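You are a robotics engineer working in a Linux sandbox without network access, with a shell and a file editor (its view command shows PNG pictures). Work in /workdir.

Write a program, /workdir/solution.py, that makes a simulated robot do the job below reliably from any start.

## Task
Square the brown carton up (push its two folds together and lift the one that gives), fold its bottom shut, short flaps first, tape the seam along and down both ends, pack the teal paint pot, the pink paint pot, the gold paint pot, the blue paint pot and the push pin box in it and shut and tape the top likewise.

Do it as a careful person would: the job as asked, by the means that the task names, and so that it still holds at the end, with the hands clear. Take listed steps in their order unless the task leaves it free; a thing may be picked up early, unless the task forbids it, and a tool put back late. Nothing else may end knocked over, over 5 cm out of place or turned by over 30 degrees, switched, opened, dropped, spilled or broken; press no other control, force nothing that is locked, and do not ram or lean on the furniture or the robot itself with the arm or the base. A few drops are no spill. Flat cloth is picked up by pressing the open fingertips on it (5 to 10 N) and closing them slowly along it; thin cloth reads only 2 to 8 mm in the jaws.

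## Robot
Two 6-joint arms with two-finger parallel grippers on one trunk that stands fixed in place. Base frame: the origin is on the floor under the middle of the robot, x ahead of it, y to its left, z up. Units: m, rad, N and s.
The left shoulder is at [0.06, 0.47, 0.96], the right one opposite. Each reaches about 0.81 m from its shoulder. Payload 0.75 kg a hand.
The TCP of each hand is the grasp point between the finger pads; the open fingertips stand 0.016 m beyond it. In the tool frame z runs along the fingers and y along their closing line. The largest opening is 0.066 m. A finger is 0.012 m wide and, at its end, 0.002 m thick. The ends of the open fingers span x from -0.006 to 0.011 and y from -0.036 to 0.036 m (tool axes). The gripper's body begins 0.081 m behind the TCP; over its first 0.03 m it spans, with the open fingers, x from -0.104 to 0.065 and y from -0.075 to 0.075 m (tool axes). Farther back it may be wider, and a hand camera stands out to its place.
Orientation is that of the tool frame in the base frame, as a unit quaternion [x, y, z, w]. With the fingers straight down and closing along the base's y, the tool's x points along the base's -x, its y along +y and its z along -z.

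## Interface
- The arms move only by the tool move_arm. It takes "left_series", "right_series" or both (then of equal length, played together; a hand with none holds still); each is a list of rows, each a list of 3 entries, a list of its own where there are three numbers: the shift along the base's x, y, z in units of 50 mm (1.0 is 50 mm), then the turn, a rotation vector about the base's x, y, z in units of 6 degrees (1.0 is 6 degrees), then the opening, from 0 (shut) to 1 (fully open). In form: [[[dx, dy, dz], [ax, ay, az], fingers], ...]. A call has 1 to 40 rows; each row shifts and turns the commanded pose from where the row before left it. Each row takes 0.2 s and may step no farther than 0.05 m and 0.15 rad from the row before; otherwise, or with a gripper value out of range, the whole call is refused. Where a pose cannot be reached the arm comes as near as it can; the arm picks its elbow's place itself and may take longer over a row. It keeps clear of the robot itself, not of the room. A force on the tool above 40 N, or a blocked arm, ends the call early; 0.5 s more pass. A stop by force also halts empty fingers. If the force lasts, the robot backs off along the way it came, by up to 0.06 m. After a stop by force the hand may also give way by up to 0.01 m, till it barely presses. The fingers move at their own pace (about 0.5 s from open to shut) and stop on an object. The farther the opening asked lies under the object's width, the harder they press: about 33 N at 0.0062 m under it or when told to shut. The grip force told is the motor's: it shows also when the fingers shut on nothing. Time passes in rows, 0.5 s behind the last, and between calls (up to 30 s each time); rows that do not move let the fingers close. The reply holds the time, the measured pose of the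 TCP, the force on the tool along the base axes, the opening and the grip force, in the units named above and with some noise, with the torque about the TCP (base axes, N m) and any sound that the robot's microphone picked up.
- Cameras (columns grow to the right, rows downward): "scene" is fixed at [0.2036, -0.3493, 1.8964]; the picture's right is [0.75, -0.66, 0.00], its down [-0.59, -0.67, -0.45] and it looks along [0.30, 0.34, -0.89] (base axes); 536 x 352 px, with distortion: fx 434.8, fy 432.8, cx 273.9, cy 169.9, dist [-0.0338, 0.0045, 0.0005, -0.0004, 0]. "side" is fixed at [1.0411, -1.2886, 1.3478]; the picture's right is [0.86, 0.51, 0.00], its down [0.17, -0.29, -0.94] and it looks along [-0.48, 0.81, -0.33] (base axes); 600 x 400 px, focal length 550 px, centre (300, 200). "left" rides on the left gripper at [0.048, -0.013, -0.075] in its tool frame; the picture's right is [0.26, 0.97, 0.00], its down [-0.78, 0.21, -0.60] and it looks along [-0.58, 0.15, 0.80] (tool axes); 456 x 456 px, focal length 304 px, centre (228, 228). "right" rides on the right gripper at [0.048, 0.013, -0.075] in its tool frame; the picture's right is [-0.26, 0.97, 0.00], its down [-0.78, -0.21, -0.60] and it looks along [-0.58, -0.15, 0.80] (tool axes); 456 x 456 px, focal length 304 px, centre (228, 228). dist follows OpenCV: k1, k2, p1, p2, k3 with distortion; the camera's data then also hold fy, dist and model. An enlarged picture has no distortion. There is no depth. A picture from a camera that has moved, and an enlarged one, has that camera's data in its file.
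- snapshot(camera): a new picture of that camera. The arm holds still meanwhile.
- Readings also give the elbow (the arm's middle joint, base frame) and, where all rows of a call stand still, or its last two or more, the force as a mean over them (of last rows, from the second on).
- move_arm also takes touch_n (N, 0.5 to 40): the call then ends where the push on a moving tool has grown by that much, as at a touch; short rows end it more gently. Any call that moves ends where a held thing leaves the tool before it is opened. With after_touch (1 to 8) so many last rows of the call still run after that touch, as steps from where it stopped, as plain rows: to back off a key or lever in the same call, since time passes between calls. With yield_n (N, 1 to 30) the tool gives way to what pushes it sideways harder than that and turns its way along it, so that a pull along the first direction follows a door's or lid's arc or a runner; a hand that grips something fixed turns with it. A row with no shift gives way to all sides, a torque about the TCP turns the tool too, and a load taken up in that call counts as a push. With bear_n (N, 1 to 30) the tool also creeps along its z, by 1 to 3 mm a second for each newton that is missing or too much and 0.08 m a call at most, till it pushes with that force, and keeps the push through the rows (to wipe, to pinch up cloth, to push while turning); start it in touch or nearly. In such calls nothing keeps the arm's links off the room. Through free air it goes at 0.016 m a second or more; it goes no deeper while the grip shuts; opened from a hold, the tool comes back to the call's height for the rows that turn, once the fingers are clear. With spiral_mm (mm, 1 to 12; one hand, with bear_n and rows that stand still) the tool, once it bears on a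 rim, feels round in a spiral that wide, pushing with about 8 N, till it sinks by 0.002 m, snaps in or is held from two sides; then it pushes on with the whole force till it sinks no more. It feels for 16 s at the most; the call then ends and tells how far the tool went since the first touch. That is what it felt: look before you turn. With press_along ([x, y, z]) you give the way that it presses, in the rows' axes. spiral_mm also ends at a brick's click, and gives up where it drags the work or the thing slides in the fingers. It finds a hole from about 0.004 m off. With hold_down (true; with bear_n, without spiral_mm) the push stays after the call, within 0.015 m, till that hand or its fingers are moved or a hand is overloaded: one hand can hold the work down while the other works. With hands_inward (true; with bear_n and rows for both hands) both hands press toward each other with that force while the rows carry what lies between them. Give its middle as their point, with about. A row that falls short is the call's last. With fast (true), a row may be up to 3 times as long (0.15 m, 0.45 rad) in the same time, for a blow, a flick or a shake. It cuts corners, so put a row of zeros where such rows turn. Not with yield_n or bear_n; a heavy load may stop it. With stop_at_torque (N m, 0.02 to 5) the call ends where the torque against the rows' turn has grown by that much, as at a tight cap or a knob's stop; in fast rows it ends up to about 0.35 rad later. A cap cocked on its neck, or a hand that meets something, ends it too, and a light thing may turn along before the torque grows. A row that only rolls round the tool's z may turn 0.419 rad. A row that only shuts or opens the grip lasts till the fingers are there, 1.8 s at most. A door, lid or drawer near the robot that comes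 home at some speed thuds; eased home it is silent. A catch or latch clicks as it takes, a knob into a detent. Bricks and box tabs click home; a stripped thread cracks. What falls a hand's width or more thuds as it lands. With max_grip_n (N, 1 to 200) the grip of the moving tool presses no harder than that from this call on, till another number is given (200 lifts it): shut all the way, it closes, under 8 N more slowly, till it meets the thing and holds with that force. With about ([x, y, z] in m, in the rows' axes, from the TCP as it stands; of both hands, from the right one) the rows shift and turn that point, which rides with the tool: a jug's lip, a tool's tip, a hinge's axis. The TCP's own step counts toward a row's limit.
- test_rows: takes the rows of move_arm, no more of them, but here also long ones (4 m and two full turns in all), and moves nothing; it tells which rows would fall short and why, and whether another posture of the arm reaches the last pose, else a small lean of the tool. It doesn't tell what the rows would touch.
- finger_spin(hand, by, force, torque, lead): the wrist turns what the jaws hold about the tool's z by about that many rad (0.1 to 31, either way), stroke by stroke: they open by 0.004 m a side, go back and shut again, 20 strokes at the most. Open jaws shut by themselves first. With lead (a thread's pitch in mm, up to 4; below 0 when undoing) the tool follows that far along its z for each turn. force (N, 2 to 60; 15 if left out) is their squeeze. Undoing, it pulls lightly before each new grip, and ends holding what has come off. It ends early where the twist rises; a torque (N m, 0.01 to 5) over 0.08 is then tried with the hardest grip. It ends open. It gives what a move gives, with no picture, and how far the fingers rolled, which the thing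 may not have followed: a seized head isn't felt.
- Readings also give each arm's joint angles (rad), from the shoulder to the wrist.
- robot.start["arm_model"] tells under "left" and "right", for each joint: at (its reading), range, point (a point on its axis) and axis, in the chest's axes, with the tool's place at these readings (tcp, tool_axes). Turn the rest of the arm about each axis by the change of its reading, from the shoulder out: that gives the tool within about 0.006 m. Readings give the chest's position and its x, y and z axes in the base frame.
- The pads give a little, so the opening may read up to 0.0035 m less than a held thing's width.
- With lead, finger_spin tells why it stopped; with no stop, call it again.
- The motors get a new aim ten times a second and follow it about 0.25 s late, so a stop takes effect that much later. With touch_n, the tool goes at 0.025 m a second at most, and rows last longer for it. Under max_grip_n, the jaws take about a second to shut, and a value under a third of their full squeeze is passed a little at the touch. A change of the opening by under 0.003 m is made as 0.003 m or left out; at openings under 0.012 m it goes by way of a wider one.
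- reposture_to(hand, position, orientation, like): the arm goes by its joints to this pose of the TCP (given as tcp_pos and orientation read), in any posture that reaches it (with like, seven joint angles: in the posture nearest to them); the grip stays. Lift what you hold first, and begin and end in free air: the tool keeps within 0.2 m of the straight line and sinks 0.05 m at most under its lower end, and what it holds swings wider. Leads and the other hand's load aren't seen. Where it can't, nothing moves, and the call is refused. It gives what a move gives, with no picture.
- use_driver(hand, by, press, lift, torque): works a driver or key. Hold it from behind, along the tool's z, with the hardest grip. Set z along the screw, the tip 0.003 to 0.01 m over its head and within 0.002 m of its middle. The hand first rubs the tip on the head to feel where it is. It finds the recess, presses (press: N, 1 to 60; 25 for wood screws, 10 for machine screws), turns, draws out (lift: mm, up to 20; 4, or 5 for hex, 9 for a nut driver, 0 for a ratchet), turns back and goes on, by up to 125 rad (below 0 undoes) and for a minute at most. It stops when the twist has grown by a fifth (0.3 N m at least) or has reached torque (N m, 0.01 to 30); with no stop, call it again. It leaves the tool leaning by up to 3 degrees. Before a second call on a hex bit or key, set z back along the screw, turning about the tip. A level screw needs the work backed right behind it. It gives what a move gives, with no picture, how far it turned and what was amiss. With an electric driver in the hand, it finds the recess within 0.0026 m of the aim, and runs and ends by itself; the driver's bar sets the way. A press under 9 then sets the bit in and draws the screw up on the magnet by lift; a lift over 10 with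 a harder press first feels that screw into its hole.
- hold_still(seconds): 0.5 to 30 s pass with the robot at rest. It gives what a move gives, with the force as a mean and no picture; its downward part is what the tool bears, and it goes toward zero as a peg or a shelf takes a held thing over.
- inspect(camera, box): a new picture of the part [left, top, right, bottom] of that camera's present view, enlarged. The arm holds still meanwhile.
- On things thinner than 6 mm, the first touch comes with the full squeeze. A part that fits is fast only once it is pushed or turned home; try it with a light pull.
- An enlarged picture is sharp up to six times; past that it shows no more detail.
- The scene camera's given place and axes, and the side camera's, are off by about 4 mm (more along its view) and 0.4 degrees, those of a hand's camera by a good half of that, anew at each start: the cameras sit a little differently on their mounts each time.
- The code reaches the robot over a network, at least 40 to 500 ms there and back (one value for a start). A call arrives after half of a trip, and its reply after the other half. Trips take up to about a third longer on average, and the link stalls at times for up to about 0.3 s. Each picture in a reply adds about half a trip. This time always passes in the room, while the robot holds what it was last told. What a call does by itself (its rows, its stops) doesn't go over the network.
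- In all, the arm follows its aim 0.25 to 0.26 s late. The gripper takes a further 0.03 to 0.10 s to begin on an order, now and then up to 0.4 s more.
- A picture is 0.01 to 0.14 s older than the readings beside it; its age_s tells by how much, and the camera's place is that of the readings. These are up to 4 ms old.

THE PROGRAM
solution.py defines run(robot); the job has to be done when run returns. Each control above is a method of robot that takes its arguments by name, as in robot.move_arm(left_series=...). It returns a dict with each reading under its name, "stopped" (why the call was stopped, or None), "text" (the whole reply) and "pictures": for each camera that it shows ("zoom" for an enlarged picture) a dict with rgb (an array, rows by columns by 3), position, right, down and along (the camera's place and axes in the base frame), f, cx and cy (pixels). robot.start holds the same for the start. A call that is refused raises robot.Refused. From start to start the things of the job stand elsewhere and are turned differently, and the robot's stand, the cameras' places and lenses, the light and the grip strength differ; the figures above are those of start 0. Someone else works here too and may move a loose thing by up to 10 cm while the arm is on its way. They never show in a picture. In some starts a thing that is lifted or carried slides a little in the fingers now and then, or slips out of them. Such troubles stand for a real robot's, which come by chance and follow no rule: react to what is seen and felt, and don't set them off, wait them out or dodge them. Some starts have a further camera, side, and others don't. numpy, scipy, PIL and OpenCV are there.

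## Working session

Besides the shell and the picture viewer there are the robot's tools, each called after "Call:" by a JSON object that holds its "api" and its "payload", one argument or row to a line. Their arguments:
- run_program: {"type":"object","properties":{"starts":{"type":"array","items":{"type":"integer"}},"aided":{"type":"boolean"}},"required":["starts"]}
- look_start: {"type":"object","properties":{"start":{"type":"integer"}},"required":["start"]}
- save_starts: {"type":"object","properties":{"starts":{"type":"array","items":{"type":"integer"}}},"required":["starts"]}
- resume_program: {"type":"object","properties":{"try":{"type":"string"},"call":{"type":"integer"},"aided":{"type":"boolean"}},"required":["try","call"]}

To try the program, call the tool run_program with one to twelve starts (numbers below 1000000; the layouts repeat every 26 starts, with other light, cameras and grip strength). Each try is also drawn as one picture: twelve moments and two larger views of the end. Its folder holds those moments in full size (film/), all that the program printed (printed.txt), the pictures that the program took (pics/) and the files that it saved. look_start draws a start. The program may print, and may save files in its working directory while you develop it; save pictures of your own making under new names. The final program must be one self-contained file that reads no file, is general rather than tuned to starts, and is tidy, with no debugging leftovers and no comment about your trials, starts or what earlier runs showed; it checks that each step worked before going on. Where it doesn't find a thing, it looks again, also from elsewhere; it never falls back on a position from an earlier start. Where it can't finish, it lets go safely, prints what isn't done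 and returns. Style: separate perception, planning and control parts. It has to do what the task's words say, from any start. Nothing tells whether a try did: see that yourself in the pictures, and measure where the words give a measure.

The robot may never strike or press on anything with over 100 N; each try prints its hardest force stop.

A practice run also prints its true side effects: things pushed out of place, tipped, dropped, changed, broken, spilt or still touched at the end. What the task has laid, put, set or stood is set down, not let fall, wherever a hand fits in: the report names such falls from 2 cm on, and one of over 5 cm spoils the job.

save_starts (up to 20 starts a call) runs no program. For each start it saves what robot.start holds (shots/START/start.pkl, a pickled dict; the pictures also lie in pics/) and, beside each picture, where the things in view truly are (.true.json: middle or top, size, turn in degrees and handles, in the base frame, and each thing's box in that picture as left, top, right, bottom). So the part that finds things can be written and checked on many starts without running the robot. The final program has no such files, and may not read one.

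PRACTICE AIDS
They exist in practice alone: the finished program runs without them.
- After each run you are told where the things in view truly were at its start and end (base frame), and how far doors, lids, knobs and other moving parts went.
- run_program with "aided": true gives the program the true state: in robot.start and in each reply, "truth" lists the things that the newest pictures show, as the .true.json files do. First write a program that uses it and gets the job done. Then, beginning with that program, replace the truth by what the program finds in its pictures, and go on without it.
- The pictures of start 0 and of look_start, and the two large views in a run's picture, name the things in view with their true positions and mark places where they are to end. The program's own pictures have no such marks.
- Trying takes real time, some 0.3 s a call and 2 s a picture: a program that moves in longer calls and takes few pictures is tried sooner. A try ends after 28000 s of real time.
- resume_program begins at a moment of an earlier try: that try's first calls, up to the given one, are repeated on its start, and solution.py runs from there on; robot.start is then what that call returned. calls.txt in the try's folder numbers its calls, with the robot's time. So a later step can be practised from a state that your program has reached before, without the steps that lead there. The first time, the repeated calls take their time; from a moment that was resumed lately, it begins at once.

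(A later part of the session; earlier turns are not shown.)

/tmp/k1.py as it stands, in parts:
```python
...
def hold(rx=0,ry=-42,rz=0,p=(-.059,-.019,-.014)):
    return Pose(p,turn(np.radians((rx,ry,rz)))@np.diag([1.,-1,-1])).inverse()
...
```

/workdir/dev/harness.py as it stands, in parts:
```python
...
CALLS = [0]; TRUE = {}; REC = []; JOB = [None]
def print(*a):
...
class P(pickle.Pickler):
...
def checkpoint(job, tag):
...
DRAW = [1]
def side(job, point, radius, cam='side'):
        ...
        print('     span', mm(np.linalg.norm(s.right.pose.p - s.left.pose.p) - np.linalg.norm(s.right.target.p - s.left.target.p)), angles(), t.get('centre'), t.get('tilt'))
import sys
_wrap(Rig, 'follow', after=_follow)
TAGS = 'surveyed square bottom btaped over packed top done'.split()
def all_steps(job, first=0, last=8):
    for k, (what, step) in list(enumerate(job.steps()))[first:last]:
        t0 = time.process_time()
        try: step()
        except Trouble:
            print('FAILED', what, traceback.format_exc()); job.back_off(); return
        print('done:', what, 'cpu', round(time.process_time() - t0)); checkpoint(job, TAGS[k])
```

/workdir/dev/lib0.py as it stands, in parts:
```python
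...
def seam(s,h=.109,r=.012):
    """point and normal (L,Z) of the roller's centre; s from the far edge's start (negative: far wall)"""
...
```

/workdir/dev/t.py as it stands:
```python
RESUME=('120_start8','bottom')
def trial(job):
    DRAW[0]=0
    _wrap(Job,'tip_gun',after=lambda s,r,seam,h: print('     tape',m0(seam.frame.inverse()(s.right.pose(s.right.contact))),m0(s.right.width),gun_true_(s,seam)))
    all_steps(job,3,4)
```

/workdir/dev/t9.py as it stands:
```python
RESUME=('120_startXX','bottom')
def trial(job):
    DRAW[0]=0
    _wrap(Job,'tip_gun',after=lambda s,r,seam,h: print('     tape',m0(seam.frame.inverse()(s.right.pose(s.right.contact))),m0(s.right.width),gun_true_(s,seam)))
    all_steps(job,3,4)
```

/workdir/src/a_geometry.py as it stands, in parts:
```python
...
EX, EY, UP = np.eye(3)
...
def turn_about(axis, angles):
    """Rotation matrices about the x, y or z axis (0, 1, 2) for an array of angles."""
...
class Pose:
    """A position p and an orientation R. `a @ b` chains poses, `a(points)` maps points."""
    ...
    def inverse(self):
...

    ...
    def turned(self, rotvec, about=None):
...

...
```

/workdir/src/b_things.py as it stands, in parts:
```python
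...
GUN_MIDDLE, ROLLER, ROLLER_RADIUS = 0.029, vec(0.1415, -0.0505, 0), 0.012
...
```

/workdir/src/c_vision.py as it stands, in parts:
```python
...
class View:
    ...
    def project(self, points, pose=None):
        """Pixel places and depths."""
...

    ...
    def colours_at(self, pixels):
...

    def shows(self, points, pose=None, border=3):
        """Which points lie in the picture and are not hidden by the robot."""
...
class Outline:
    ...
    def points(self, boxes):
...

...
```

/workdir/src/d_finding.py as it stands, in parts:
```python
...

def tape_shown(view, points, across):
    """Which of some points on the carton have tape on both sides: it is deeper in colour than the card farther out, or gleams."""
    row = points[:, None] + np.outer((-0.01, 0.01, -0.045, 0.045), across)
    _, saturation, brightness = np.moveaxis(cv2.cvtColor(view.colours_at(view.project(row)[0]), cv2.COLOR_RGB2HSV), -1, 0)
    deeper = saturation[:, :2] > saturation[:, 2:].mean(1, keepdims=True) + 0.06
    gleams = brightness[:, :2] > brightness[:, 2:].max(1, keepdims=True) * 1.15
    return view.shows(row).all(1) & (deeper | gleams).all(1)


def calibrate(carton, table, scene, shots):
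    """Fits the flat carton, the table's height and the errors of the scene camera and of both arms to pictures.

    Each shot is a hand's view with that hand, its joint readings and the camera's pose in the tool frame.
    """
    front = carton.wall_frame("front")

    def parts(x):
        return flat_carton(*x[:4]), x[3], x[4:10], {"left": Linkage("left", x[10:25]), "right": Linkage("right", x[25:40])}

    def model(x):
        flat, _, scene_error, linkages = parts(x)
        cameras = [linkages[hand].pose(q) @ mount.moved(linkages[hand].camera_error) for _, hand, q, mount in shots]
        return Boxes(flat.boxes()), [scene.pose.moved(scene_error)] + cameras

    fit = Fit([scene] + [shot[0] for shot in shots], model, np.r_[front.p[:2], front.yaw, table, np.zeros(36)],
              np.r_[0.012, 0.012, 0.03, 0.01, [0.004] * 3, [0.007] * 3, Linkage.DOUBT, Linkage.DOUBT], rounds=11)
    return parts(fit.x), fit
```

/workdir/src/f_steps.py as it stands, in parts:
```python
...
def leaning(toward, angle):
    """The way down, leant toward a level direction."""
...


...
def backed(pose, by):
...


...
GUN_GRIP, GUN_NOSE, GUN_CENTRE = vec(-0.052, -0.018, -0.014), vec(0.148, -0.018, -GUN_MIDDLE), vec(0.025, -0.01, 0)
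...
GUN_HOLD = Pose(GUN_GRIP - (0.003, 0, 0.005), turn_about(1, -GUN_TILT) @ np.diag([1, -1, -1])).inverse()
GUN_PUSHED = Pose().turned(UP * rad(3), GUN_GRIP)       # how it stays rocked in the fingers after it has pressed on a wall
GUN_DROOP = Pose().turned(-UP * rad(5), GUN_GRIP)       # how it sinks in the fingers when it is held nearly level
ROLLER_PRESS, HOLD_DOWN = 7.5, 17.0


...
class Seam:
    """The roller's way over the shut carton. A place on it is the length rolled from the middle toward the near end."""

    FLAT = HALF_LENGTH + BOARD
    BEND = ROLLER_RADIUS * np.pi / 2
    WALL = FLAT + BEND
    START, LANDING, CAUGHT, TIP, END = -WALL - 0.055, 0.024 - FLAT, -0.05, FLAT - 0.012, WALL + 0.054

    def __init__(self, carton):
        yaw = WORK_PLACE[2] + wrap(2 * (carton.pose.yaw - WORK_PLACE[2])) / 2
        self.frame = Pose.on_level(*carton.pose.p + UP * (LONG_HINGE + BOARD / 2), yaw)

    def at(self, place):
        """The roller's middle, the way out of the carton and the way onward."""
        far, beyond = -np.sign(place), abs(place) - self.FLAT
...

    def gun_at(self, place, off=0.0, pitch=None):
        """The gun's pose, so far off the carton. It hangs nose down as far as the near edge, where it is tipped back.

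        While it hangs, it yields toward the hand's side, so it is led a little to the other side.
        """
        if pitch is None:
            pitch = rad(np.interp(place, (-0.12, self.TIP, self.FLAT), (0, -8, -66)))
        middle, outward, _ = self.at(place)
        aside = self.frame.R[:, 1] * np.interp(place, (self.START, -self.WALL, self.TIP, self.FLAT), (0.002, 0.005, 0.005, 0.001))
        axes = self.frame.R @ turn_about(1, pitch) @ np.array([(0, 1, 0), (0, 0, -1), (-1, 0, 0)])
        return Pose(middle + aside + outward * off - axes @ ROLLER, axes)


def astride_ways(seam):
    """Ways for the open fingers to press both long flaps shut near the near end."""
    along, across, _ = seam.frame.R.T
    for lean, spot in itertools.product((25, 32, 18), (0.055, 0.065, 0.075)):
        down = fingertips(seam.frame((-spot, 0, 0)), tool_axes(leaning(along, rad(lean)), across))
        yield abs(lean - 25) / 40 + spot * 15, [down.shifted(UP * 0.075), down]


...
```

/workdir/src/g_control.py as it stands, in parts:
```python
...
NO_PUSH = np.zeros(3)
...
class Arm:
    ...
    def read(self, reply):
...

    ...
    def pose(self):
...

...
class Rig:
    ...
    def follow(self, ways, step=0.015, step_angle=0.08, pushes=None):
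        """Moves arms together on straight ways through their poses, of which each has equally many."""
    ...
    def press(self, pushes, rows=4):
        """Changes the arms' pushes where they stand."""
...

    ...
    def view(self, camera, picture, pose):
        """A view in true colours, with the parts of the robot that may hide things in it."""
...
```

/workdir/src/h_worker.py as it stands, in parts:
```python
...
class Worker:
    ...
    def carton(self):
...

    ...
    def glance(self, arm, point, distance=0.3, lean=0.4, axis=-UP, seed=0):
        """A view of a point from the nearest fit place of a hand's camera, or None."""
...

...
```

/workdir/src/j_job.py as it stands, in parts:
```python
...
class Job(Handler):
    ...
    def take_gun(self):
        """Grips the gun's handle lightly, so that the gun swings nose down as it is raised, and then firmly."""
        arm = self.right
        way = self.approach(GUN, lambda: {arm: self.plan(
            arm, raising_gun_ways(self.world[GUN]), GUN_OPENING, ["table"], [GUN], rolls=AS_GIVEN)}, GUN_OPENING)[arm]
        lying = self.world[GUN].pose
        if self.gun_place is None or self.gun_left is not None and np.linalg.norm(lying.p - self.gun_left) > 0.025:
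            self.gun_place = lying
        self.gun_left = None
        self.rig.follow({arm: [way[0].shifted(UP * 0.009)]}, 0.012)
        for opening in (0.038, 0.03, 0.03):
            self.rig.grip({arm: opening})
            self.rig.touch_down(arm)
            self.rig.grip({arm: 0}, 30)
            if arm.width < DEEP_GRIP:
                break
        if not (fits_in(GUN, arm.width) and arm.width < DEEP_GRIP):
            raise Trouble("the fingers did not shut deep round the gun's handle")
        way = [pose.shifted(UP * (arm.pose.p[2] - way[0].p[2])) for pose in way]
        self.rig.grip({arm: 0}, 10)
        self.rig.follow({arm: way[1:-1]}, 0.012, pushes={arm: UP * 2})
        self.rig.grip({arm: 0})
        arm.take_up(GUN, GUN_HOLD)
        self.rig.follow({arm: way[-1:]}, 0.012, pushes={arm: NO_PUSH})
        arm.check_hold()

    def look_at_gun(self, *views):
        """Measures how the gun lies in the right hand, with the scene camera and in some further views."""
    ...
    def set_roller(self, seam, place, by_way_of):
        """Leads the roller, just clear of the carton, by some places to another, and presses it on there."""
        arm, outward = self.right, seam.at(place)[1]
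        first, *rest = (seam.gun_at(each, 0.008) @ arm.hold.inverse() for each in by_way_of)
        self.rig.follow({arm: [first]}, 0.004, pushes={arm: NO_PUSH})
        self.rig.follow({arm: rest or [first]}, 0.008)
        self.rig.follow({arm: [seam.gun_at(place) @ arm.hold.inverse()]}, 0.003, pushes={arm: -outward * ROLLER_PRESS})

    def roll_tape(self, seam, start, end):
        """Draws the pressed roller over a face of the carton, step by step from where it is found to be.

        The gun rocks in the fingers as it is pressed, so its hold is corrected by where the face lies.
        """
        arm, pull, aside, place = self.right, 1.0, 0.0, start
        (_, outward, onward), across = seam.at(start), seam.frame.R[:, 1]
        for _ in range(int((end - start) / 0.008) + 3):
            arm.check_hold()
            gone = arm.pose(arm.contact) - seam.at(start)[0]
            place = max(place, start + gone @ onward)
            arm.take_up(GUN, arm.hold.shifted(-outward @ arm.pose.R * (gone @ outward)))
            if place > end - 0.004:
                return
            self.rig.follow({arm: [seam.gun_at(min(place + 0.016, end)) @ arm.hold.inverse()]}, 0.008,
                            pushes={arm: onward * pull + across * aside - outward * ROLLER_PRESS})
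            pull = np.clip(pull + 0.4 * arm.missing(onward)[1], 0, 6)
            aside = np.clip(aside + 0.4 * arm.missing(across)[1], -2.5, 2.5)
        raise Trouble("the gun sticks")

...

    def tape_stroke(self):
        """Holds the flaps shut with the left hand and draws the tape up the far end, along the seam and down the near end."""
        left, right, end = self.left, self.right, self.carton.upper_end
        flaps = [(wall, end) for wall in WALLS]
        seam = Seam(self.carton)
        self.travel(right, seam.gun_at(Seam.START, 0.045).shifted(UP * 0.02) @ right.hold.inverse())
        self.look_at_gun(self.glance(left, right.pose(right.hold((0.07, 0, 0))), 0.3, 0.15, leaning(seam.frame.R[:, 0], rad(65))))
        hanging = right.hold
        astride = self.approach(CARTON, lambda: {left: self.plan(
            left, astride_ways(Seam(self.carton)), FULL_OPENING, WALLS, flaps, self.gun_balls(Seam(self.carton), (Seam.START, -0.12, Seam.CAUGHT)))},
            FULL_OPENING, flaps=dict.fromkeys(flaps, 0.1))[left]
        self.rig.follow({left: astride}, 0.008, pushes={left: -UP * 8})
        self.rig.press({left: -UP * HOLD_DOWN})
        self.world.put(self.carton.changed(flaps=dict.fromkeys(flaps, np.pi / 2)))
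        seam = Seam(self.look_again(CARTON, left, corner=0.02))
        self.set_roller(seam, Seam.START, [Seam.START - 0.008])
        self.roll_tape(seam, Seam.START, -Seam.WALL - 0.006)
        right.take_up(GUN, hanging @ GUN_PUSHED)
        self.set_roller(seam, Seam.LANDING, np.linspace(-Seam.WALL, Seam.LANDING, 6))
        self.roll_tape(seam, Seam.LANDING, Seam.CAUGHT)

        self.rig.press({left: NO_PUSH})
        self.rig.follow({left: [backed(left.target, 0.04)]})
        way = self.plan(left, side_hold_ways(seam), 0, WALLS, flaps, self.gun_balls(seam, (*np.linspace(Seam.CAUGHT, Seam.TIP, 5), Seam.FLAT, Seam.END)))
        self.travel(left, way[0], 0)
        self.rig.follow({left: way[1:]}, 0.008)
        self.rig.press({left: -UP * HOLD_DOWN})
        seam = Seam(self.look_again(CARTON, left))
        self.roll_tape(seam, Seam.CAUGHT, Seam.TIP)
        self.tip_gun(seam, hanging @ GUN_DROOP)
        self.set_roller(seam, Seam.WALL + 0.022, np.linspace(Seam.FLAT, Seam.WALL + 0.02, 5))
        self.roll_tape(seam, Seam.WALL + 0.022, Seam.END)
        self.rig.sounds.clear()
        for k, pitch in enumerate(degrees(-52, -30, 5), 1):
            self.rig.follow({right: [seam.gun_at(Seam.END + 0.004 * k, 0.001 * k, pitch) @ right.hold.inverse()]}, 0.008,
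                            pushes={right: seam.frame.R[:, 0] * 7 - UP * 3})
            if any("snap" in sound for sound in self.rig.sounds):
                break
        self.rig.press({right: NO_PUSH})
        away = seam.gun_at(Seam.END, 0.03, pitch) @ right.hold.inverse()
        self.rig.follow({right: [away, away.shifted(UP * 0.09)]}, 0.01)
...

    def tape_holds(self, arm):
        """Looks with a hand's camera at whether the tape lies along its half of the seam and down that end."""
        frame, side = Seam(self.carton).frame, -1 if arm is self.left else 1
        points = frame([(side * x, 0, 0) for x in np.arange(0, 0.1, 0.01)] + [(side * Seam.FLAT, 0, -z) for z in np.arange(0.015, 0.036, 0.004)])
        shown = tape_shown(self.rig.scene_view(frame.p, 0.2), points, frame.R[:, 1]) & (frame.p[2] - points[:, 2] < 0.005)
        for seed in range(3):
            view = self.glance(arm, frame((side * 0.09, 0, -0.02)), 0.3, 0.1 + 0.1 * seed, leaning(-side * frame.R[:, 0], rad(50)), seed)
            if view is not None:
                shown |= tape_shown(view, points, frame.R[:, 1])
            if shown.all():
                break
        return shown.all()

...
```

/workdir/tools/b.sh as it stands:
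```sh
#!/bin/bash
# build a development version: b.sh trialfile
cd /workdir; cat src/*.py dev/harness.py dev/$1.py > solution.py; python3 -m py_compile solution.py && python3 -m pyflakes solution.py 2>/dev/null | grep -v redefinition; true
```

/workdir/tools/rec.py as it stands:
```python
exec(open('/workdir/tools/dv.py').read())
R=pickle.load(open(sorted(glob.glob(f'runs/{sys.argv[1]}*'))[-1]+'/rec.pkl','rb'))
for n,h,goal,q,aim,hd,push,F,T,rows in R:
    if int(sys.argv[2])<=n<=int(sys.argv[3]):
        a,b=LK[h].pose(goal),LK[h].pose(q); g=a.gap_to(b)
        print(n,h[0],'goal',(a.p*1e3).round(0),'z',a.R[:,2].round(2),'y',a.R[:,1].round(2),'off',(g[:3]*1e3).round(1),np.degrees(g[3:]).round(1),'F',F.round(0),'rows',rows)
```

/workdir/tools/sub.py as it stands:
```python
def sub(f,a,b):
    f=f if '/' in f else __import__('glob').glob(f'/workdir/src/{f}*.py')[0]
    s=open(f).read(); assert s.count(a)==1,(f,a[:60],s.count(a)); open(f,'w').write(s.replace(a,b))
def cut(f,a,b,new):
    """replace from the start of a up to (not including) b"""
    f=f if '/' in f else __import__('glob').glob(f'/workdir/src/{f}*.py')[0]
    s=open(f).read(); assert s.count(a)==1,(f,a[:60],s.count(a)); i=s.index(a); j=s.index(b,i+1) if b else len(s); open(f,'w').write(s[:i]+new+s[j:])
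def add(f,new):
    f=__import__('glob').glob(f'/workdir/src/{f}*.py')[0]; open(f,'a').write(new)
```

```bash
cd /workdir && PYTHONPATH=tools python3 - <<'E'
from sub import *
sub('f','''GUN_PUSHED = Pose().turned(UP * rad(3), GUN_GRIP)       # how it stays rocked in the fingers after it has pressed on a wall
''','''GUN_PUSHED = Pose().turned(np.radians((0, -2, 3)), GUN_GRIP)     # how it stays turned in the fingers after pressing on a wall
''')
sub('f','''GUN_DROOP = Pose().turned(-UP * rad(5), GUN_GRIP)       # how it sinks in the fingers when it is held nearly level
ROLLER_PRESS, HOLD_DOWN = 7.5, 17.0
''','''GUN_DROOP = Pose().turned(np.radians((0, -2, -5)), GUN_GRIP)     # how it sinks in them when it is held nearly level
HOLD_DOWN = 17.0
''')
sub('f','FLAT - 0.012, WALL + 0.054','FLAT - 0.015, WALL + 0.054')
cut('f','    def gun_at','def astride_ways','''    def push(self, place):
        """The roller's push on the carton. It is lighter on the near end, where it pries the gun in the fingers."""
        return self.at(place)[1] * (-7.5 if place < self.FLAT else -5.0)

    def gun_at(self, place, off=0.0, pitch=None):
        """The gun's pose, so far off the carton. It hangs nose down as far as the near edge, where it is tipped back."""
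        if pitch is None:
            pitch = rad(np.interp(place, (-0.12, self.TIP, self.FLAT), (0, -8, -66)))
        middle, outward, _ = self.at(place)
        axes = self.frame.R @ turn_about(1, pitch) @ np.array([(0, 1, 0), (0, 0, -1), (-1, 0, 0)])
        return Pose(middle + outward * off - axes @ ROLLER, axes)


''')
sub('j','''        arm, outward = self.right, seam.at(place)[1]
        first, *rest = (seam.gun_at(each, 0.008)''','''        arm = self.right
        first, *rest = (seam.gun_at(each, 0.008)''')
sub('j','''0.003, pushes={arm: -outward * ROLLER_PRESS})
''','''0.003, pushes={arm: seam.push(place)})

    def true_up(self, seam, place):
        """Lifts the roller, which has just been measured near a place, and sets it squarely on the seam. Gives its true place."""
        middle, _, onward = seam.at(place)
        place += (self.right.pose(self.right.contact) - middle) @ onward
        self.set_roller(seam, place, [place])
        return place
''')
sub('j','across * aside - outward * ROLLER_PRESS})','across * aside + seam.push(start)})')
sub('j','''        self.look_at_gun(self.glance(left, right.pose(right.hold((0.07, 0, 0))), 0.3, 0.15, leaning(seam.frame.R[:, 0], rad(65))))
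        hanging''','''        self.look_along(seam)
        hanging''')
sub('j','''    def tape_stroke(self):''','''    def look_along(self, seam):
        """Measures the hanging gun with the left hand's camera, which looks along the seam."""
        roll = self.right.pose(self.right.hold((0.07, 0, 0)))
        self.look_at_gun(self.glance(self.left, roll, 0.3, 0.15, leaning(seam.frame.R[:, 0], rad(65))))

    def tape_stroke(self):''')
sub('j','''        self.rig.follow({left: [backed(left.target, 0.04)]})
''','''        self.rig.follow({left: [backed(left.target, 0.04)]})
        self.look_along(seam)
''')
sub('j','''        self.roll_tape(seam, Seam.CAUGHT, Seam.TIP)
''','''        self.roll_tape(seam, self.true_up(seam, Seam.CAUGHT), Seam.TIP)
''')
sub('j','''        self.roll_tape(seam, Seam.WALL + 0.022, Seam.END)
''','''        self.roll_tape(seam, Seam.WALL + 0.022, Seam.WALL + 0.034)
        self.look_at_gun()
        self.roll_tape(seam, self.true_up(seam, Seam.WALL + 0.034), Seam.END)
''')
cut('d','def tape_shown','def calibrate','''def tape_shown(view, points, across):
    """Which of some points on the carton have tape on both sides: it is redder than the card farther out, or gleams."""
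    row = points[:, None] + np.outer(np.add.outer((-0.01, 0.01, -0.045, 0.045), (-0.004, 0, 0.004)), across)
    rgb = view.colours_at(view.project(row)[0]).reshape(-1, 4, 3, 3).mean(2)
    redness, brightness = rgb[..., 0] - rgb[..., 1], rgb.max(-1)
    redder = redness[:, :2] > redness[:, 2:].mean(1, keepdims=True) * 1.25
    gleams = brightness[:, :2] > brightness[:, 2:].max(1, keepdims=True) * 1.15
    return view.shows(row).all(1) & (redder | gleams).all(1)


''')
s=open('dev/harness.py').read()
s=s.replace("import sys\n","""import sys
_ts = tape_shown
def tape_shown(view, points, across):
    r = _ts(view, points, across)
    row = points[:, None] + np.outer(np.add.outer((-0.01, 0.01, -0.045, 0.045), (-0.004, 0, 0.004)), across)
    rgb = view.colours_at(view.project(row)[0]).reshape(-1, 4, 3, 3).mean(2); red = rgb[..., 0] - rgb[..., 1]
    print('   redness', ' '.join(f'{x:.1f}' if ok else '-' for x, ok in zip(red[:, :2].min(1) / red[:, 2:].mean(1), view.shows(row).all(1))))
    with open(f'ts_{CALLS[0]}.pkl', 'wb') as f: P(f).dump((view, points, across))
    return r
""")
open('dev/harness.py','w').write(s)
E
OMP_NUM_THREADS=1 python3 tools/dry2.py 0,8 _square_up _fold_shut tape _turn_over _pack _fold_shut tape; sed 's/XX/8/' dev/t9.py > dev/t.py; tools/b.sh t
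cat > tools/t.sh <<'E'
#!/bin/bash
grep -v "heard: rip" /workdir/runs/$1*/log.txt | grep -v "measure.*corner" | sed 's/ C [-0-9]* [-0-9]* [-0-9]*//; s/| TRUE .*//; s/ EST tape gun.*//; s/  */ /g' | cut -c1-${4:-120} | sed -n "${2:-1},${3:-80}p"
E
chmod +x tools/t.sh
```

```text
 0 | tape 2s calls 77 mr 0.04 ml 0.23 | tape 2s calls 76 mr 0.04 ml 0.14 r:deck 7 r:teal 10 r:blue -2
 8 | tape 1s calls 77 mr 0.01 ml 0.23 | tape 1s calls 76 mr 0.01 ml 0.14 r:deck 7 r:teal 10 r:blue -2
```

Call:
{"api": "resume_program", "payload": {
  "try": "120_start8",
  "call": 268,
  "aided": true
}}

```text
start 8: the program ran to its end; ended at 729 s after 106 calls; force stops 0; side effects: none; picture: runs/124_start8/film.png
truly, at the start (base frame, m): brown carton middle [0.332, 0.063, 0.742], turned -77.0 degrees; teal paint pot middle [0.48, 0.229, 0.76], turned -52.0 degrees; brown carton inside top [0.291, 0.054, 0.818], turned -77.0 degrees; pink paint pot middle [0.498, 0.382, 0.76], turned -85.0 degrees; gold paint pot middle [0.692, -0.212, 0.76], turned -76.0 degrees; blue paint pot middle [0.683, -0.313, 0.76], turned -72.0 degrees; push pin box middle [0.267, 0.233, 0.757], turned -80.0 degrees; brown carton left top flap middle [0.405, 0.111, 0.748], turned to 0.0 degrees (shut 90.0, open 0.0); brown carton left wall middle [0.325, 0.093, 0.748], turned to 2.0 degrees (shut 90.0, open 0.0); brown carton front top flap middle [0.416, 0.083, 0.742], turned to 0.0 degrees (shut 90.0, open 0.0); brown carton left bottom flap middle [0.245, 0.074, 0.748], turned to 0.0 degrees (shut 90.0, open 0.0); brown carton front bottom flap middle [0.248, 0.044, 0.742], turned to 0.0 degrees (shut 90.0, open 0.0); red tape gun middle [0.381, -0.377, 0.769], turned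 8.0 degrees; brown carton back top flap middle [0.45, -0.063, 0.751], turned to 0.0 degrees (shut 90.0, open 0.0); brown carton back wall middle [0.365, -0.083, 0.751], turned to 178.0 degrees (shut 90.0, open 0.0); carton leaflet middle [0.724, 0.112, 0.873], turned -93.0 degrees
truly, at the end (base frame, m): brown carton middle [0.396, -0.123, 0.864], turned -25.0 degrees; teal paint pot middle [0.603, 0.401, 0.76], turned -17.0 degrees; brown carton inside top [0.429, -0.054, 0.906], turned -25.0 degrees; pink paint pot middle [0.498, 0.382, 0.76], turned -85.0 degrees; gold paint pot middle [0.692, -0.212, 0.76], turned -76.0 degrees; blue paint pot middle [0.683, -0.313, 0.76], turned -72.0 degrees; push pin box middle [0.328, 0.353, 0.757], turned -81.0 degrees; red tape gun middle [0.383, -0.376, 0.769], turned -9.0 degrees
truly, parts that move: brown carton left top flap turns from 90 (shut) to 0 (open) degrees: 0 at the start, -1.1 to 0 on the way, -1 at the end; brown carton left wall turns from 90 (shut) to 0 (open) degrees: 2 at the start, 2 to 89.1 on the way, 89.1 at the end; brown carton front top flap turns from 90 (shut) to 0 (open) degrees: 0 at the start, 0 to 3 on the way, 2 at the end; brown carton left bottom flap turns from 90 (shut) to 0 (open) degrees: 0 at the start, 0 to 90.1 on the way, 90 at the end; brown carton front bottom flap turns from 90 (shut) to 0 (open) degrees: 0 at the start, 0 to 90.3 on the way, 90.1 at the end; brown carton back top flap turns from 90 (shut) to 0 (open) degrees: 0 at the start, -0.2 to 1.1 on the way, -0.2 at the end; brown carton back wall turns from 90 (shut) to 0 (open) degrees: 178 at the start, 90.9 to 178 on the way, 90.9 at the end; brown carton back bottom flap turns from 90 (shut) to 0 (open) degrees: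 49.6 at the start, 49.6 to 90.3 on the way, 90.3 at the end
```

```bash
cd /workdir && tools/t.sh 124
```

```text
#268 > take_gun 
#270 measure share 0.75 of 106
#283 gun taken 19.2 | hold -54.1 -10.9 -18.0 rot 8.3 -40.3 -3.3 EST -55.0 -18.0 -19.0 rot 0.0 -42.0 0.0
#283 > tape_stroke 
#287 measure share 0.61 of 180
#287 gun seen None | hold -58.1 -21.0 -31.5 rot 3.6 -40.5 1.7 EST -59.7 -16.3 -25.2 rot 2.5 -38.9 1.4
#299 > set_roller 
#300 tape 128 -3 -69 19 | T 130 1 -68 psi 1 sw 1.1/-0.6 grip 13/13
#301 tape 129 -3 -69 19 | T 130 1 -68 psi 1 sw 1.1/-0.5 grip 13/13
#302 tape 98 4 -62 19 | T 122 3 -66 psi -3 sw 0.5/-0.5 grip 20/20
#303 tape 117 1 -42 19 | T 123 1 -48 psi -6 sw 0.8/0.1 grip 15/15
#304 tape 117 -0 -29 20 | T 122 -2 -35 psi -6 sw 0.6/-0.0 grip 13/14
#305 tape 119 -0 -15 20 | T 123 -6 -21 psi -7 sw 0.1/0.1 grip 12/14
#306 tape 120 -2 -7 20 | T 124 -7 -13 psi -8 sw 0.1/-0.0 grip 12/12
#306 > set_roller 
#307 tape 129 -2 1 19 | T 143 1 -3 psi -2 sw 2.3/-0.0 grip 11/12
#308 tape 82 0 15 19 | T 97 4 12 psi -3 sw 2.4/-0.3 grip 15/15
#309 tape 85 5 13 19 | T 89 -1 12 psi -1 sw 0.2/0.7 grip 16/16
#310 tape 65 -1 11 19 | T 65 -6 11 psi 0 sw -1.0/-0.2 grip 14/14
#311 tape 48 -1 10 19 | T 48 -6 12 psi -0 sw -0.9/-0.1 grip 13/13
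#316 measure share 0.76 of 147
#316 gun seen None | hold -61.4 -20.4 -30.6 rot 5.5 -35.8 -0.9 EST -60.8 -16.3 -28.7 rot 4.3 -35.6 -1.0
#322 > set_roller 
#323 tape 45 -1 16 19 | T 45 1 16 psi -1 sw -0.0/-0.1 grip 16/14
#324 tape 45 -1 15 19 | T 47 2 15 psi -2 sw -0.1/-0.3 grip 17/14
#325 tape 45 3 12 19 | T 46 -2 12 psi -2 sw -0.9/0.6 grip 17/15
#326 tape 26 0 12 18 | T 24 -1 12 psi -1 sw -1.0/0.3 grip 16/13
#327 tape 7 -0 11 18 | T 6 -0 12 psi -2 sw -1.2/-0.2 grip 17/14
#328 tape -9 1 12 18 | T -10 -3 12 psi -2 sw -0.9/0.4 grip 15/13
#329 tape -26 -1 12 18 | T -28 -2 12 psi -3 sw -1.2/0.0 grip 15/13
#330 tape -42 -1 12 18 | T -42 -6 11 psi -4 sw -1.8/-0.1 grip 15/13
#331 tape -59 -0 12 18 | T -59 -2 12 psi -5 sw -1.3/0.2 grip 15/13
#332 tape -76 1 11 18 | T -79 -0 12 psi -5 sw -1.2/0.2 grip 17/14
#333 tape -92 -0 13 18 | T -94 -3 11 psi -6 sw -1.1/0.3 grip 15/13
#334 tape -92 -3 17 18 | T -92 -6 17 psi -7 sw -1.8/-0.3 grip 14/12
#335 tape -111 -0 20 19 | T -98 -7 35 psi -70 sw -1.6/0.2 grip 11/13
#336 measure share 0.73 of 131
#336 gun seen None | hold -65.5 -22.4 -26.6 rot 5.9 -35.1 1.8 EST -63.9 -18.0 -24.1 rot 7.8 -35.8 3.2
#336 tape -104 -6 26 19 | T -99 -7 34 psi -69 sw -1.6/-0.9 grip 11/14
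#336 > set_roller 
#337 tape -111 1 21 19 | T -106 0 29 psi -67 sw -0.0/0.3 grip 10/13
#338 tape -130 0 -18 19 | T -124 -2 -8 psi -68 sw -0.8/0.2 grip 10/13
#339 tape -124 0 -22 19 | T -120 -4 -15 psi -68 sw -1.1/0.1 grip 10/13
#340 tape -120 -0 -34 19 | T -122 -4 -28 psi -67 sw -1.9/-0.1 grip 11/14
#341 measure share 0.75 of 136
#341 gun seen None | hold -64.3 -23.9 -26.0 rot 3.7 -34.0 3.4 EST -64.4 -19.3 -23.7 rot 5.2 -34.0 2.3
#341 > set_roller 
#342 tape -128 0 -28 19 | T -129 0 -28 psi -66 sw -0.2/-0.2 grip 11/15
#343 tape -129 0 -28 19 | T -129 0 -27 psi -66 sw -0.1/-0.1 grip 11/15
#344 tape -120 -1 -30 19 | T -121 -2 -28 psi -66 sw -0.9/-0.3 grip 11/14
#345 tape -120 -2 -46 19 | T -121 -3 -47 psi -65 sw -0.8/-0.3 grip 9/13
#346 tape -120 -1 -55 19 | T -120 -4 -54 psi -65 sw -1.1/-0.3 grip 10/14
#347 tape -118 -6 -67 19 | T -121 -8 -69 psi -50 sw -2.0/-1.0 grip 9/11
#348 tape -117 -7 -71 19 | T -122 -9 -73 psi -45 sw -2.9/-1.2 grip 11/11
#349 tape -118 -5 -69 20 | T -121 -9 -71 psi -42 sw -2.9/-0.7 grip 11/11
#350 tape -124 -1 -70 19 | T -129 -6 -72 psi -36 sw -2.8/-0.1 grip 13/13
#351 tape -130 0 -71 19 | T -133 -7 -70 psi -32 sw -2.2/0.7 grip 12/12
#353 tape -151 -1 32 19 | T -148 -6 35 psi -33 sw -2.1/0.0 grip 12/13
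#355 > put_back right 
#356 heard: snap 
#357 measure share 0.60 of 48
#357 gun seen None | hold -60.4 -8.9 -22.2 rot 10.4 -38.6 0.1 EST -56.2 -17.5 -21.1 rot 0.1 -39.1 1.0
#363 measure share 0.23 of 62
#363 measure share 0.90 of 87
#367 redness 1.8 1.8 1.8 1.8 1.8 1.8 1.9 1.9 1.9 1.9 1.4 1.4 1.5 1.5 1.5 1.5
#369 redness 2.0 1.9 1.9 2.0 2.0 2.0 1.9 1.9 2.0 2.0 1.9 1.9 1.9 1.9 1.9 1.9
#369 tape_holds left True
#371 redness 1.8 1.8 1.8 1.8 1.8 1.8 1.8 1.8 1.8 1.8 2.8 2.3 2.1 1.9 1.8 1.7
#373 redness 1.9 1.9 1.9 1.9 1.9 1.9 1.9 1.9 1.9 1.9 1.5 1.5 1.5 1.5 1.4 1.4
#373 tape_holds right True
#374 done: taping the bottom cpu 3
#374 == checkpoint btaped 
#374 end, cpu 3.3 TRUE 
```

```bash
cd /workdir && for r in 120_start0 120_start10 120_start13 120_start7 119_start4; do echo $r; grep -v "heard: rip$\|heard: rip $" runs/$r/log.txt | grep -B3 -A1 "snap" | sed 's/ C [-0-9]* [-0-9]* [-0-9]*//; s/| TRUE .*//; s/  */ /g' | cut -c1-70 | tr '\n' ';' | sed 's/--;/\n/g'; echo; done; python3 tools/rec.py 124 345 353 | grep " r " | cut -c1-170
```

```text
120_start0
#335 tape -119 -2 -54 19 | T -123 -28 -58 psi -64;#336 tape -120 -2 -64 19 | T -123 -29 -65 psi -51;#337 tape -120 -3 -68 19 | T -123 -29 -68 psi -46;#338 heard: snap ;#338 tape -122 -2 -70 19 | T -125 -27 -69 psi -41;
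#757 > set_roller ;#758 tape 127 3 -64 19 | T -126 -1 -69 psi 1;#760 tape 105 3 -59 19 | T -120 -4 -65 psi -2;#761 heard: rip, snap, rip ;#761 tape 118 1 -40 20 | T -120 2 -46 psi -4;
#790 tape -127 2 -21 19 | T 122 4 -17 psi -67;#791 tape -120 1 -36 19 | T 123 5 -32 psi -66;#792 tape -120 -0 -50 19 | T 123 7 -47 psi -67;#793 heard: snap, rip ;#793 tape -121 -1 -63 19 | T 121 7 -59 psi -53;#795 heard: snap ;#797 > put_back right ;
120_start10
#345 tape -127 4 -72 19 | T -125 -12 -69 psi -39;#346 tape -132 5 -71 19 | T -130 -10 -69 psi -34;#350 > put_back right ;#351 heard: snap ;#353 measure share 0.76 of 104 EST tape gun 513.3 -447.4 928.8 yaw 13.;
#798 tape 130 3 -71 19 | T -128 -7 -73 psi 0;#800 tape 105 6 -64 19 | T -119 -3 -69 psi -2;#801 tape 119 3 -46 19 | T -119 -3 -51 psi -4;#802 heard: snap, rip ;#802 tape 121 5 -34 20 | T -118 -3 -39 psi -4;
#835 tape -120 2 -55 19 | T 126 31 -54 psi -66;#836 tape -118 -2 -69 19 | T 126 34 -67 psi -52;#837 tape -119 -1 -72 19 | T 126 34 -70 psi -48;#838 heard: snap ;#838 tape -122 -0 -74 19 | T 127 33 -72 psi -43;
120_start13
#349 tape -125 1 -72 19 | T -124 -11 -69 psi -39;#350 tape -131 3 -69 19 | T -127 -12 -68 psi -35;#354 > put_back right ;#355 heard: snap ;#357 measure share 0.53 of 102 EST tape gun 438.3 -467.6 927.7 yaw 10.;
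#785 > set_roller ;#786 tape 126 2 -67 19 | T -127 2 -67 psi 0;#788 tape 104 2 -60 19 | T -119 1 -64 psi -2;#789 heard: snap, rip ;#789 tape 119 -1 -42 20 | T -119 2 -46 psi -4;
#825 tape -126 1 -72 19 | T 129 12 -70 psi -39;#826 tape -132 3 -71 19 | T 133 12 -68 psi -35;#830 > put_back right ;#831 heard: snap ;#833 measure share 0.59 of 101 EST tape gun 437.0 -468.6 927.2 yaw 11.;
120_start7
#364 tape -119 -4 -51 19 | T -123 -35 -53 psi -66;#365 tape -121 -5 -64 19 | T -122 -36 -63 psi -53;#366 tape -121 -6 -67 19 | T -122 -37 -67 psi -48;#367 heard: snap ;#367 tape -122 -5 -71 19 | T -123 -37 -71 psi -43;
#820 > set_roller ;#821 tape 123 -3 -66 19 | T -120 1 -68 psi 1;#823 tape 106 -3 -60 20 | T -120 7 -66 psi -3;#824 heard: rip, snap, rip ;#824 tape 117 -5 -43 20 | T -119 9 -49 psi -4;
#833 tape 49 -5 12 19 | T -34 16 12 psi -5;#841 measure share 1.00 of 103 EST corner 88.5 bT=90 bB=89 fT=90 fB=90;#842 tape 26 -3 13 19 | T -10 15 12 psi -7;#843 heard: snap, rip ;#843 tape 8 -3 13 19 | T 9 12 12 psi -14;
#847 tape -56 -2 13 19 | T 65 16 12 psi -39;#848 tape -70 -2 13 19 | T 79 17 12 psi -47;#849 tape -89 -4 12 19 | T 98 19 13 psi -54;#850 heard: snap ;#850 tape -115 -12 -15 18 | T 135 25 -29 psi -53;
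#933 > set_roller ;#934 tape 128 1 -67 19 | T -124 1 -65 psi 1;#936 tape 109 1 -61 20 | T -121 5 -62 psi -3;#937 heard: rip, snap, rip ;#937 tape 119 -2 -43 20 | T -120 7 -45 psi -3;
#965 tape -110 -1 17 19 | T 109 5 19 psi -60;#967 tape -121 -0 -20 19 | T 123 6 -19 psi -67;#968 tape -120 -1 -38 19 | T 122 7 -37 psi -67;#969 heard: rip, snap, rip ;#969 tape -120 -1 -53 19 | T 123 6 -54 psi -66;
#972 tape -119 -4 -69 19 | T 121 11 -69 psi -43;#973 tape -125 0 -69 19 | T 129 7 -70 psi -38;#974 tape -131 3 -69 19 | T 134 5 -70 psi -33;#976 heard: snap ;#978 > put_back right ;
#1034 > set_roller ;#1035 tape 127 1 -64 19 | T -124 -0 -64 psi 0;#1037 tape 107 1 -58 20 | T -119 -1 -61 psi -3;#1038 heard: rip, snap, rip ;#1038 tape 119 1 -41 20 | T -120 6 -43 psi -4;
#1070 tape -120 -2 -53 19 | T 123 17 -53 psi -67;#1071 tape -121 -4 -65 19 | T 123 18 -64 psi -53;#1072 tape -120 -4 -68 19 | T 123 19 -69 psi -48;#1073 heard: snap ;#1073 tape -121 -2 -69 19 | T 123 19 -69 psi -43;
119_start4

345 r goal [153. 112. 993.] z [ 0.81  0.58 -0.06] y [-0.17  0.14 -0.98] off [ 1.6 -1.7  2.2] [ 0.6  0.6 -0.5] F [-4.  3.  0.] rows 3
346 r goal [153. 112. 985.] z [ 0.81  0.58 -0.06] y [-0.17  0.14 -0.98] off [ 1.1 -0.8  0.5] [ 0.1  0.4 -0.3] F [-3.  1. -0.] rows 2
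347 r goal [ 185.   97. 1019.] z [ 0.78  0.59 -0.19] y [-0.38  0.21 -0.9 ] off [ 2.9 -3.5 -8.5] [-0.3  0.4 -0.8] F [-6. 13. -5.] rows 6
348 r goal [ 198.   91. 1026.] z [ 0.77  0.6  -0.23] y [-0.45  0.24 -0.86] off [ 4.2 -4.5 -9.5] [-0.5  0.1 -1.1] F [-5. 12. -6.] rows 2
349 r goal [ 212.   85. 1032.] z [ 0.75  0.61 -0.28] y [-0.52  0.26 -0.82] off [ 1.  -3.2 -5.2] [-0.4 -0.7 -0.7] F [-6. 11. -4.] rows 2
350 r goal [ 226.   78. 1036.] z [ 0.72  0.61 -0.32] y [-0.58  0.28 -0.76] off [-2.2 -0.4 -1. ] [-0.  -0.6 -0.2] F [-6. 12. -3.] rows 2
351 r goal [ 241.   71. 1039.] z [ 0.69  0.62 -0.36] y [-0.64  0.3  -0.71] off [-8.8  2.   2.3] [-0.  -1.1  0.9] F [-7. 11. -1.] rows 2
352 r goal [ 241.   71. 1039.] z [ 0.69  0.62 -0.36] y [-0.64  0.3  -0.71] off [-8.4  2.7  3.1] [0.8 0.3 0.7] F [-2. -2. -7.] rows 4
353 r goal [ 223.   77. 1150.] z [ 0.72  0.6  -0.35] y [-0.62  0.33 -0.71] off [-1.9  0.2 -4.8] [-0.2 -0.2  0.2] F [ 1.  1. -9.] rows 13
```

```bash
cd /workdir && PYTHONPATH=tools python3 - <<'E'
from sub import *
sub('f','FLAT - 0.015, WALL + 0.054','FLAT - 0.015, WALL + 0.043')
cut('j','        self.set_roller(seam, Seam.WALL + 0.022','    def tape_holds','''        self.set_roller(seam, Seam.WALL + 0.02, np.linspace(Seam.FLAT, Seam.WALL + 0.02, 5))
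        self.roll_tape(seam, Seam.WALL + 0.02, Seam.WALL + 0.031)
        self.look_at_gun()
        self.roll_tape(seam, self.true_up(seam, Seam.WALL + 0.031), Seam.END)
        self.cut_tape(seam)
        self.rig.press({left: NO_PUSH})
        self.rig.follow({left: way[:1]})

''')
sub('j','''    def look_along(self, seam):''','''    def cut_tape(self, seam):
        pass

    def look_along(self, seam):''')
E
cat > dev/t10.py <<'E'
RESUME=('120_startXX','bottom')
def cut(job,seam):
    checkpoint(job,'cut'); raise SystemError
def trial(job):
    DRAW[0]=0
    Job.cut_tape=cut
    job.take_gun(); job.tape_stroke()
E
sed 's/XX/8/' dev/t10.py > dev/t.py; tools/b.sh t
```

```text
(no output)
```

Call:
{"api": "resume_program", "payload": {
  "try": "120_start8",
  "call": 268,
  "aided": true
}}

```text
start 8: the program ran to its end; ended at 652 s after 74 calls; force stops 0; side effects: kit carton back bottom is still touched; kit gun is still touched; kit gun does not stay where it was left; picture: runs/125_start8/film.png
truly, at the start (base frame, m): brown carton middle [0.332, 0.063, 0.742], turned -77.0 degrees; teal paint pot middle [0.48, 0.229, 0.76], turned -52.0 degrees; brown carton inside top [0.291, 0.054, 0.818], turned -77.0 degrees; pink paint pot middle [0.498, 0.382, 0.76], turned -85.0 degrees; gold paint pot middle [0.692, -0.212, 0.76], turned -76.0 degrees; blue paint pot middle [0.683, -0.313, 0.76], turned -72.0 degrees; push pin box middle [0.267, 0.233, 0.757], turned -80.0 degrees; brown carton left top flap middle [0.405, 0.111, 0.748], turned to 0.0 degrees (shut 90.0, open 0.0); brown carton left wall middle [0.325, 0.093, 0.748], turned to 2.0 degrees (shut 90.0, open 0.0); brown carton front top flap middle [0.416,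 0.083, 0.742], turned to 0.0 degrees (shut 90.0, open 0.0); brown carton left bottom flap middle [0.245, 0.074, 0.748], turned to 0.0 degrees (shut 90.0, open 0.0); brown carton front bottom flap middle [0.248, 0.044, 0.742], turned to 0.0 degrees (shut 90.0, open 0.0); red tape gun middle [0.381, -0.377, 0.769], turned 8.0 degrees; brown carton back top flap middle [0.45, -0.063, 0.751], turned to 0.0 degrees (shut 90.0, open 0.0); brown carton back wall middle [0.365, -0.083, 0.751], turned to 178.0 degrees (shut 90.0, open 0.0); carton leaflet middle [0.724, 0.112, 0.873], turned -93.0 degrees
truly, at the end (base frame, m): brown carton middle [0.396, -0.122, 0.864], turned -26.0 degrees; teal paint pot middle [0.603, 0.401, 0.76], turned -17.0 degrees; brown carton inside top [0.429, -0.052, 0.906], turned -26.0 degrees; pink paint pot middle [0.498, 0.382, 0.76], turned -85.0 degrees; gold paint pot middle [0.692, -0.212, 0.76], turned -76.0 degrees; blue paint pot middle [0.683, -0.313, 0.76], turned -72.0 degrees; push pin box middle [0.328, 0.353, 0.757], turned -81.0 degrees; brown carton back bottom flap middle [0.448, -0.018, 0.912], turned to 90.3 degrees (shut 90.0, open 0.0); brown carton back wall middle [0.464, 0.016, 0.864], turned to 90.8 degrees (shut 90.0, open 0.0); red tape gun middle [0.224, 0.042, 0.976], turned -26.0 degrees; brown carton left bottom flap middle [0.368, -0.023, 0.908], turned to 90.0 degrees (shut 90.0, open 0.0); brown carton right bottom flap middle [0.492, -0.082, 0.908], turned to 90.0 degrees (shut 90.0, open 0.0); brown carton front bottom flap middle [0.412, -0.087, 0.912], turned to 90.1 degrees (shut 90.0, open 0.0); brown carton left wall middle [0.334, -0.006, 0.864], turned to 89.2 degrees (shut 90.0, open 0.0);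 brown carton right wall middle [0.526, -0.099, 0.864], turned to 89.2 degrees (shut 90.0, open 0.0); brown carton back top flap middle [0.464, 0.016, 0.778], turned to 0.4 degrees (shut 90.0, open 0.0)
truly, parts that move: brown carton left top flap turns from 90 (shut) to 0 (open) degrees: 0 at the start, -1.1 to 0 on the way, -1.1 at the end; brown carton left wall turns from 90 (shut) to 0 (open) degrees: 2 at the start, 2 to 89.2 on the way, 89.2 at the end; brown carton front top flap turns from 90 (shut) to 0 (open) degrees: 0 at the start, 0 to 2.4 on the way, 2.3 at the end; brown carton left bottom flap turns from 90 (shut) to 0 (open) degrees: 0 at the start, 0 to 90 on the way, 90 at the end; brown carton front bottom flap turns from 90 (shut) to 0 (open) degrees: 0 at the start, 0 to 90.3 on the way, 90.1 at the end; brown carton back top flap turns from 90 (shut) to 0 (open) degrees: 0 at the start, 0 to 1.1 on the way, 0.4 at the end; brown carton back wall turns from 90 (shut) to 0 (open) degrees: 178 at the start, 90.8 to 178 on the way, 90.8 at the end; brown carton back bottom flap turns from 90 (shut) to 0 (open) degrees: 49.6 at the start, 49.6 to 90.3 on the way, 90.3 at the end
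```

```bash
cd /workdir && tools/t.sh 125 1 62; ls runs/125*/cp*
```

```text
#268 > take_gun 
#270 measure share 0.75 of 106
#283 gun taken 19.2 | hold -54.2 -13.0 -17.0 rot 0.6 -42.2 -0.3 EST -55.0 -18.0 -19.0 rot 0.0 -42.0 0.0
#283 > tape_stroke 
#287 measure share 0.60 of 179
#287 gun seen None | hold -56.9 -22.9 -29.6 rot 2.0 -41.7 -0.2 EST -58.6 -17.0 -23.3 rot 2.1 -39.3 -0.7
#297 > set_roller 
#298 tape 128 -2 -68 19 | T 132 -2 -67 psi 0 sw 1.0/-0.6 grip 13/15
#299 tape 128 -1 -67 19 | T 132 -2 -67 psi 0 sw 1.0/-0.5 grip 13/14
#300 tape 104 2 -61 20 | T 121 2 -63 psi -2 sw 1.1/-0.3 grip 17/18
#301 tape 117 -1 -43 20 | T 121 0 -44 psi -4 sw 1.2/-0.3 grip 13/14
#302 tape 118 -2 -29 20 | T 123 -3 -31 psi -5 sw 0.8/-0.2 grip 12/13
#303 tape 120 1 -14 20 | T 122 0 -16 psi -5 sw 1.6/0.4 grip 13/14
#304 tape 120 -0 -5 20 | T 120 -1 -7 psi -5 sw 1.3/0.3 grip 12/13
#304 > set_roller 
#305 tape 131 -2 1 19 | T 136 2 -0 psi -1 sw 3.1/-0.0 grip 10/12
#306 tape 82 -1 18 19 | T 88 7 17 psi -1 sw 2.9/-0.5 grip 13/14
#307 tape 82 3 8 19 | T 67 -6 12 psi 5 sw -1.1/0.2 grip 14/16
#308 tape 61 1 11 19 | T 45 -8 12 psi 5 sw -1.2/0.2 grip 12/14
#309 tape 48 1 12 19 | T 33 -8 12 psi 4 sw -1.1/0.3 grip 11/13
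#314 measure share 0.65 of 151
#314 gun seen None | hold -57.3 -22.1 -29.4 rot 4.2 -35.8 2.0 EST -55.8 -15.6 -26.9 rot 3.6 -35.4 0.3
#320 > set_roller 
#321 tape 29 -0 17 19 | T 27 4 15 psi -1 sw -0.2/-0.3 grip 18/15
#322 tape 29 -1 17 19 | T 27 2 15 psi -1 sw -0.1/-0.3 grip 17/14
#323 tape 30 5 13 19 | T 30 -1 12 psi -2 sw -0.8/0.9 grip 17/16
#324 tape 12 -0 12 19 | T 11 -2 11 psi -2 sw -1.2/0.1 grip 15/13
#325 tape -9 -0 12 19 | T -9 -2 12 psi -2 sw -1.1/0.0 grip 15/13
#326 tape -29 0 12 19 | T -30 -3 12 psi -3 sw -1.0/0.2 grip 15/13
#327 tape -45 1 12 19 | T -46 -3 12 psi -4 sw -1.1/0.3 grip 15/14
#328 tape -60 -1 12 19 | T -60 -3 12 psi -5 sw -1.2/-0.0 grip 15/13
#329 tape -75 -1 12 19 | T -75 -3 12 psi -6 sw -1.4/-0.1 grip 14/13
#330 tape -93 -0 11 19 | T -95 -3 12 psi -5 sw -1.1/0.0 grip 15/14
#331 tape -96 0 20 19 | T -96 -3 18 psi -6 sw -1.0/0.1 grip 15/14
#332 tape -109 0 21 19 | T -105 -14 29 psi -67 sw -3.4/0.4 grip 9/12
#333 measure share 0.77 of 138
#333 gun seen None | hold -61.0 -22.8 -25.4 rot 4.5 -33.5 1.8 EST -60.6 -18.3 -22.2 rot 5.6 -33.3 1.3
#333 > set_roller 
#334 tape -111 -1 18 19 | T -110 0 20 psi -66 sw 0.3/-0.2 grip 10/14
#335 tape -130 -2 -20 19 | T -129 -1 -18 psi -65 sw 0.3/-0.1 grip 9/12
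#336 tape -120 -2 -22 19 | T -120 -4 -22 psi -65 sw -0.8/-0.4 grip 9/13
#337 tape -120 -3 -32 19 | T -121 -4 -32 psi -65 sw -0.8/-0.4 grip 9/12
#338 measure share 0.82 of 129
#338 gun seen None | hold -60.3 -23.2 -24.1 rot 3.8 -32.8 2.5 EST -61.2 -17.9 -21.1 rot 4.8 -32.2 1.8
#338 > set_roller 
#339 tape -131 -2 -37 19 | T -132 -2 -36 psi -65 sw 0.3/-0.1 grip 8/12
#340 tape -132 -2 -37 19 | T -132 -1 -36 psi -65 sw 0.4/0.1 grip 8/12
#341 tape -119 -1 -37 19 | T -121 -3 -38 psi -65 sw -0.7/-0.3 grip 9/14
#342 tape -119 -1 -43 19 | T -120 -3 -43 psi -65 sw -0.7/-0.3 grip 10/14
#342 == checkpoint cut 
#342 Traceback (most recent call last):
 File "solution.py", line 2483, in run
 try: trial(job)
 ~~~~~^^^^^
 File "solution.py", line 2554, in trial
 job.take_gun(); job.tape_stroke()
 ~~~~~~~~~~~~~~~^^
 File "solution.py", line 2509, in g
 r = f(self, *a, **k)
 File "solution.py", line 2345, in tape_stroke
 self.cut_tape(seam)
 ~~~~~~~~~~~~~^^^^^^
runs/125_start8/cp_cut_342.pkl
```

```bash
cd /workdir && cat > dev/t.py <<'E'
RESUME=('125_start8','cut')
def go(job,seam,depth,off,pitch,push=NO_PUSH):
    r=job.right
    job.rig.follow({r:[seam.gun_at(Seam.WALL+depth*1e-3,off*1e-3,rad(pitch))@r.hold.inverse()]},.008,pushes={r:push})
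    return any('snap' in s for s in job.rig.sounds)
def trial(job):
    DRAW[0]=0; seam=Seam(job.carton); job.rig.sounds.clear()
    for a in [(43,7,-66),(45,7,-55),(52,7,-48),(60,7,-46),(66,7,-44),(72,7,-43),(76,8,-41),(78,10,-38),(78,14,-34),(78,18,-30)]:
        if go(job,seam,*a,-UP*2*(a[0]>45)): break
        if a[0]==72: side(job,seam.frame((-.12,0,-.05)),.1); side(job,seam.frame((-.12,0,-.05)),.08,'scene')
    side(job,seam.frame((-.12,0,-.05)),.1)
E
tools/b.sh t
```

```text
(no output)
```

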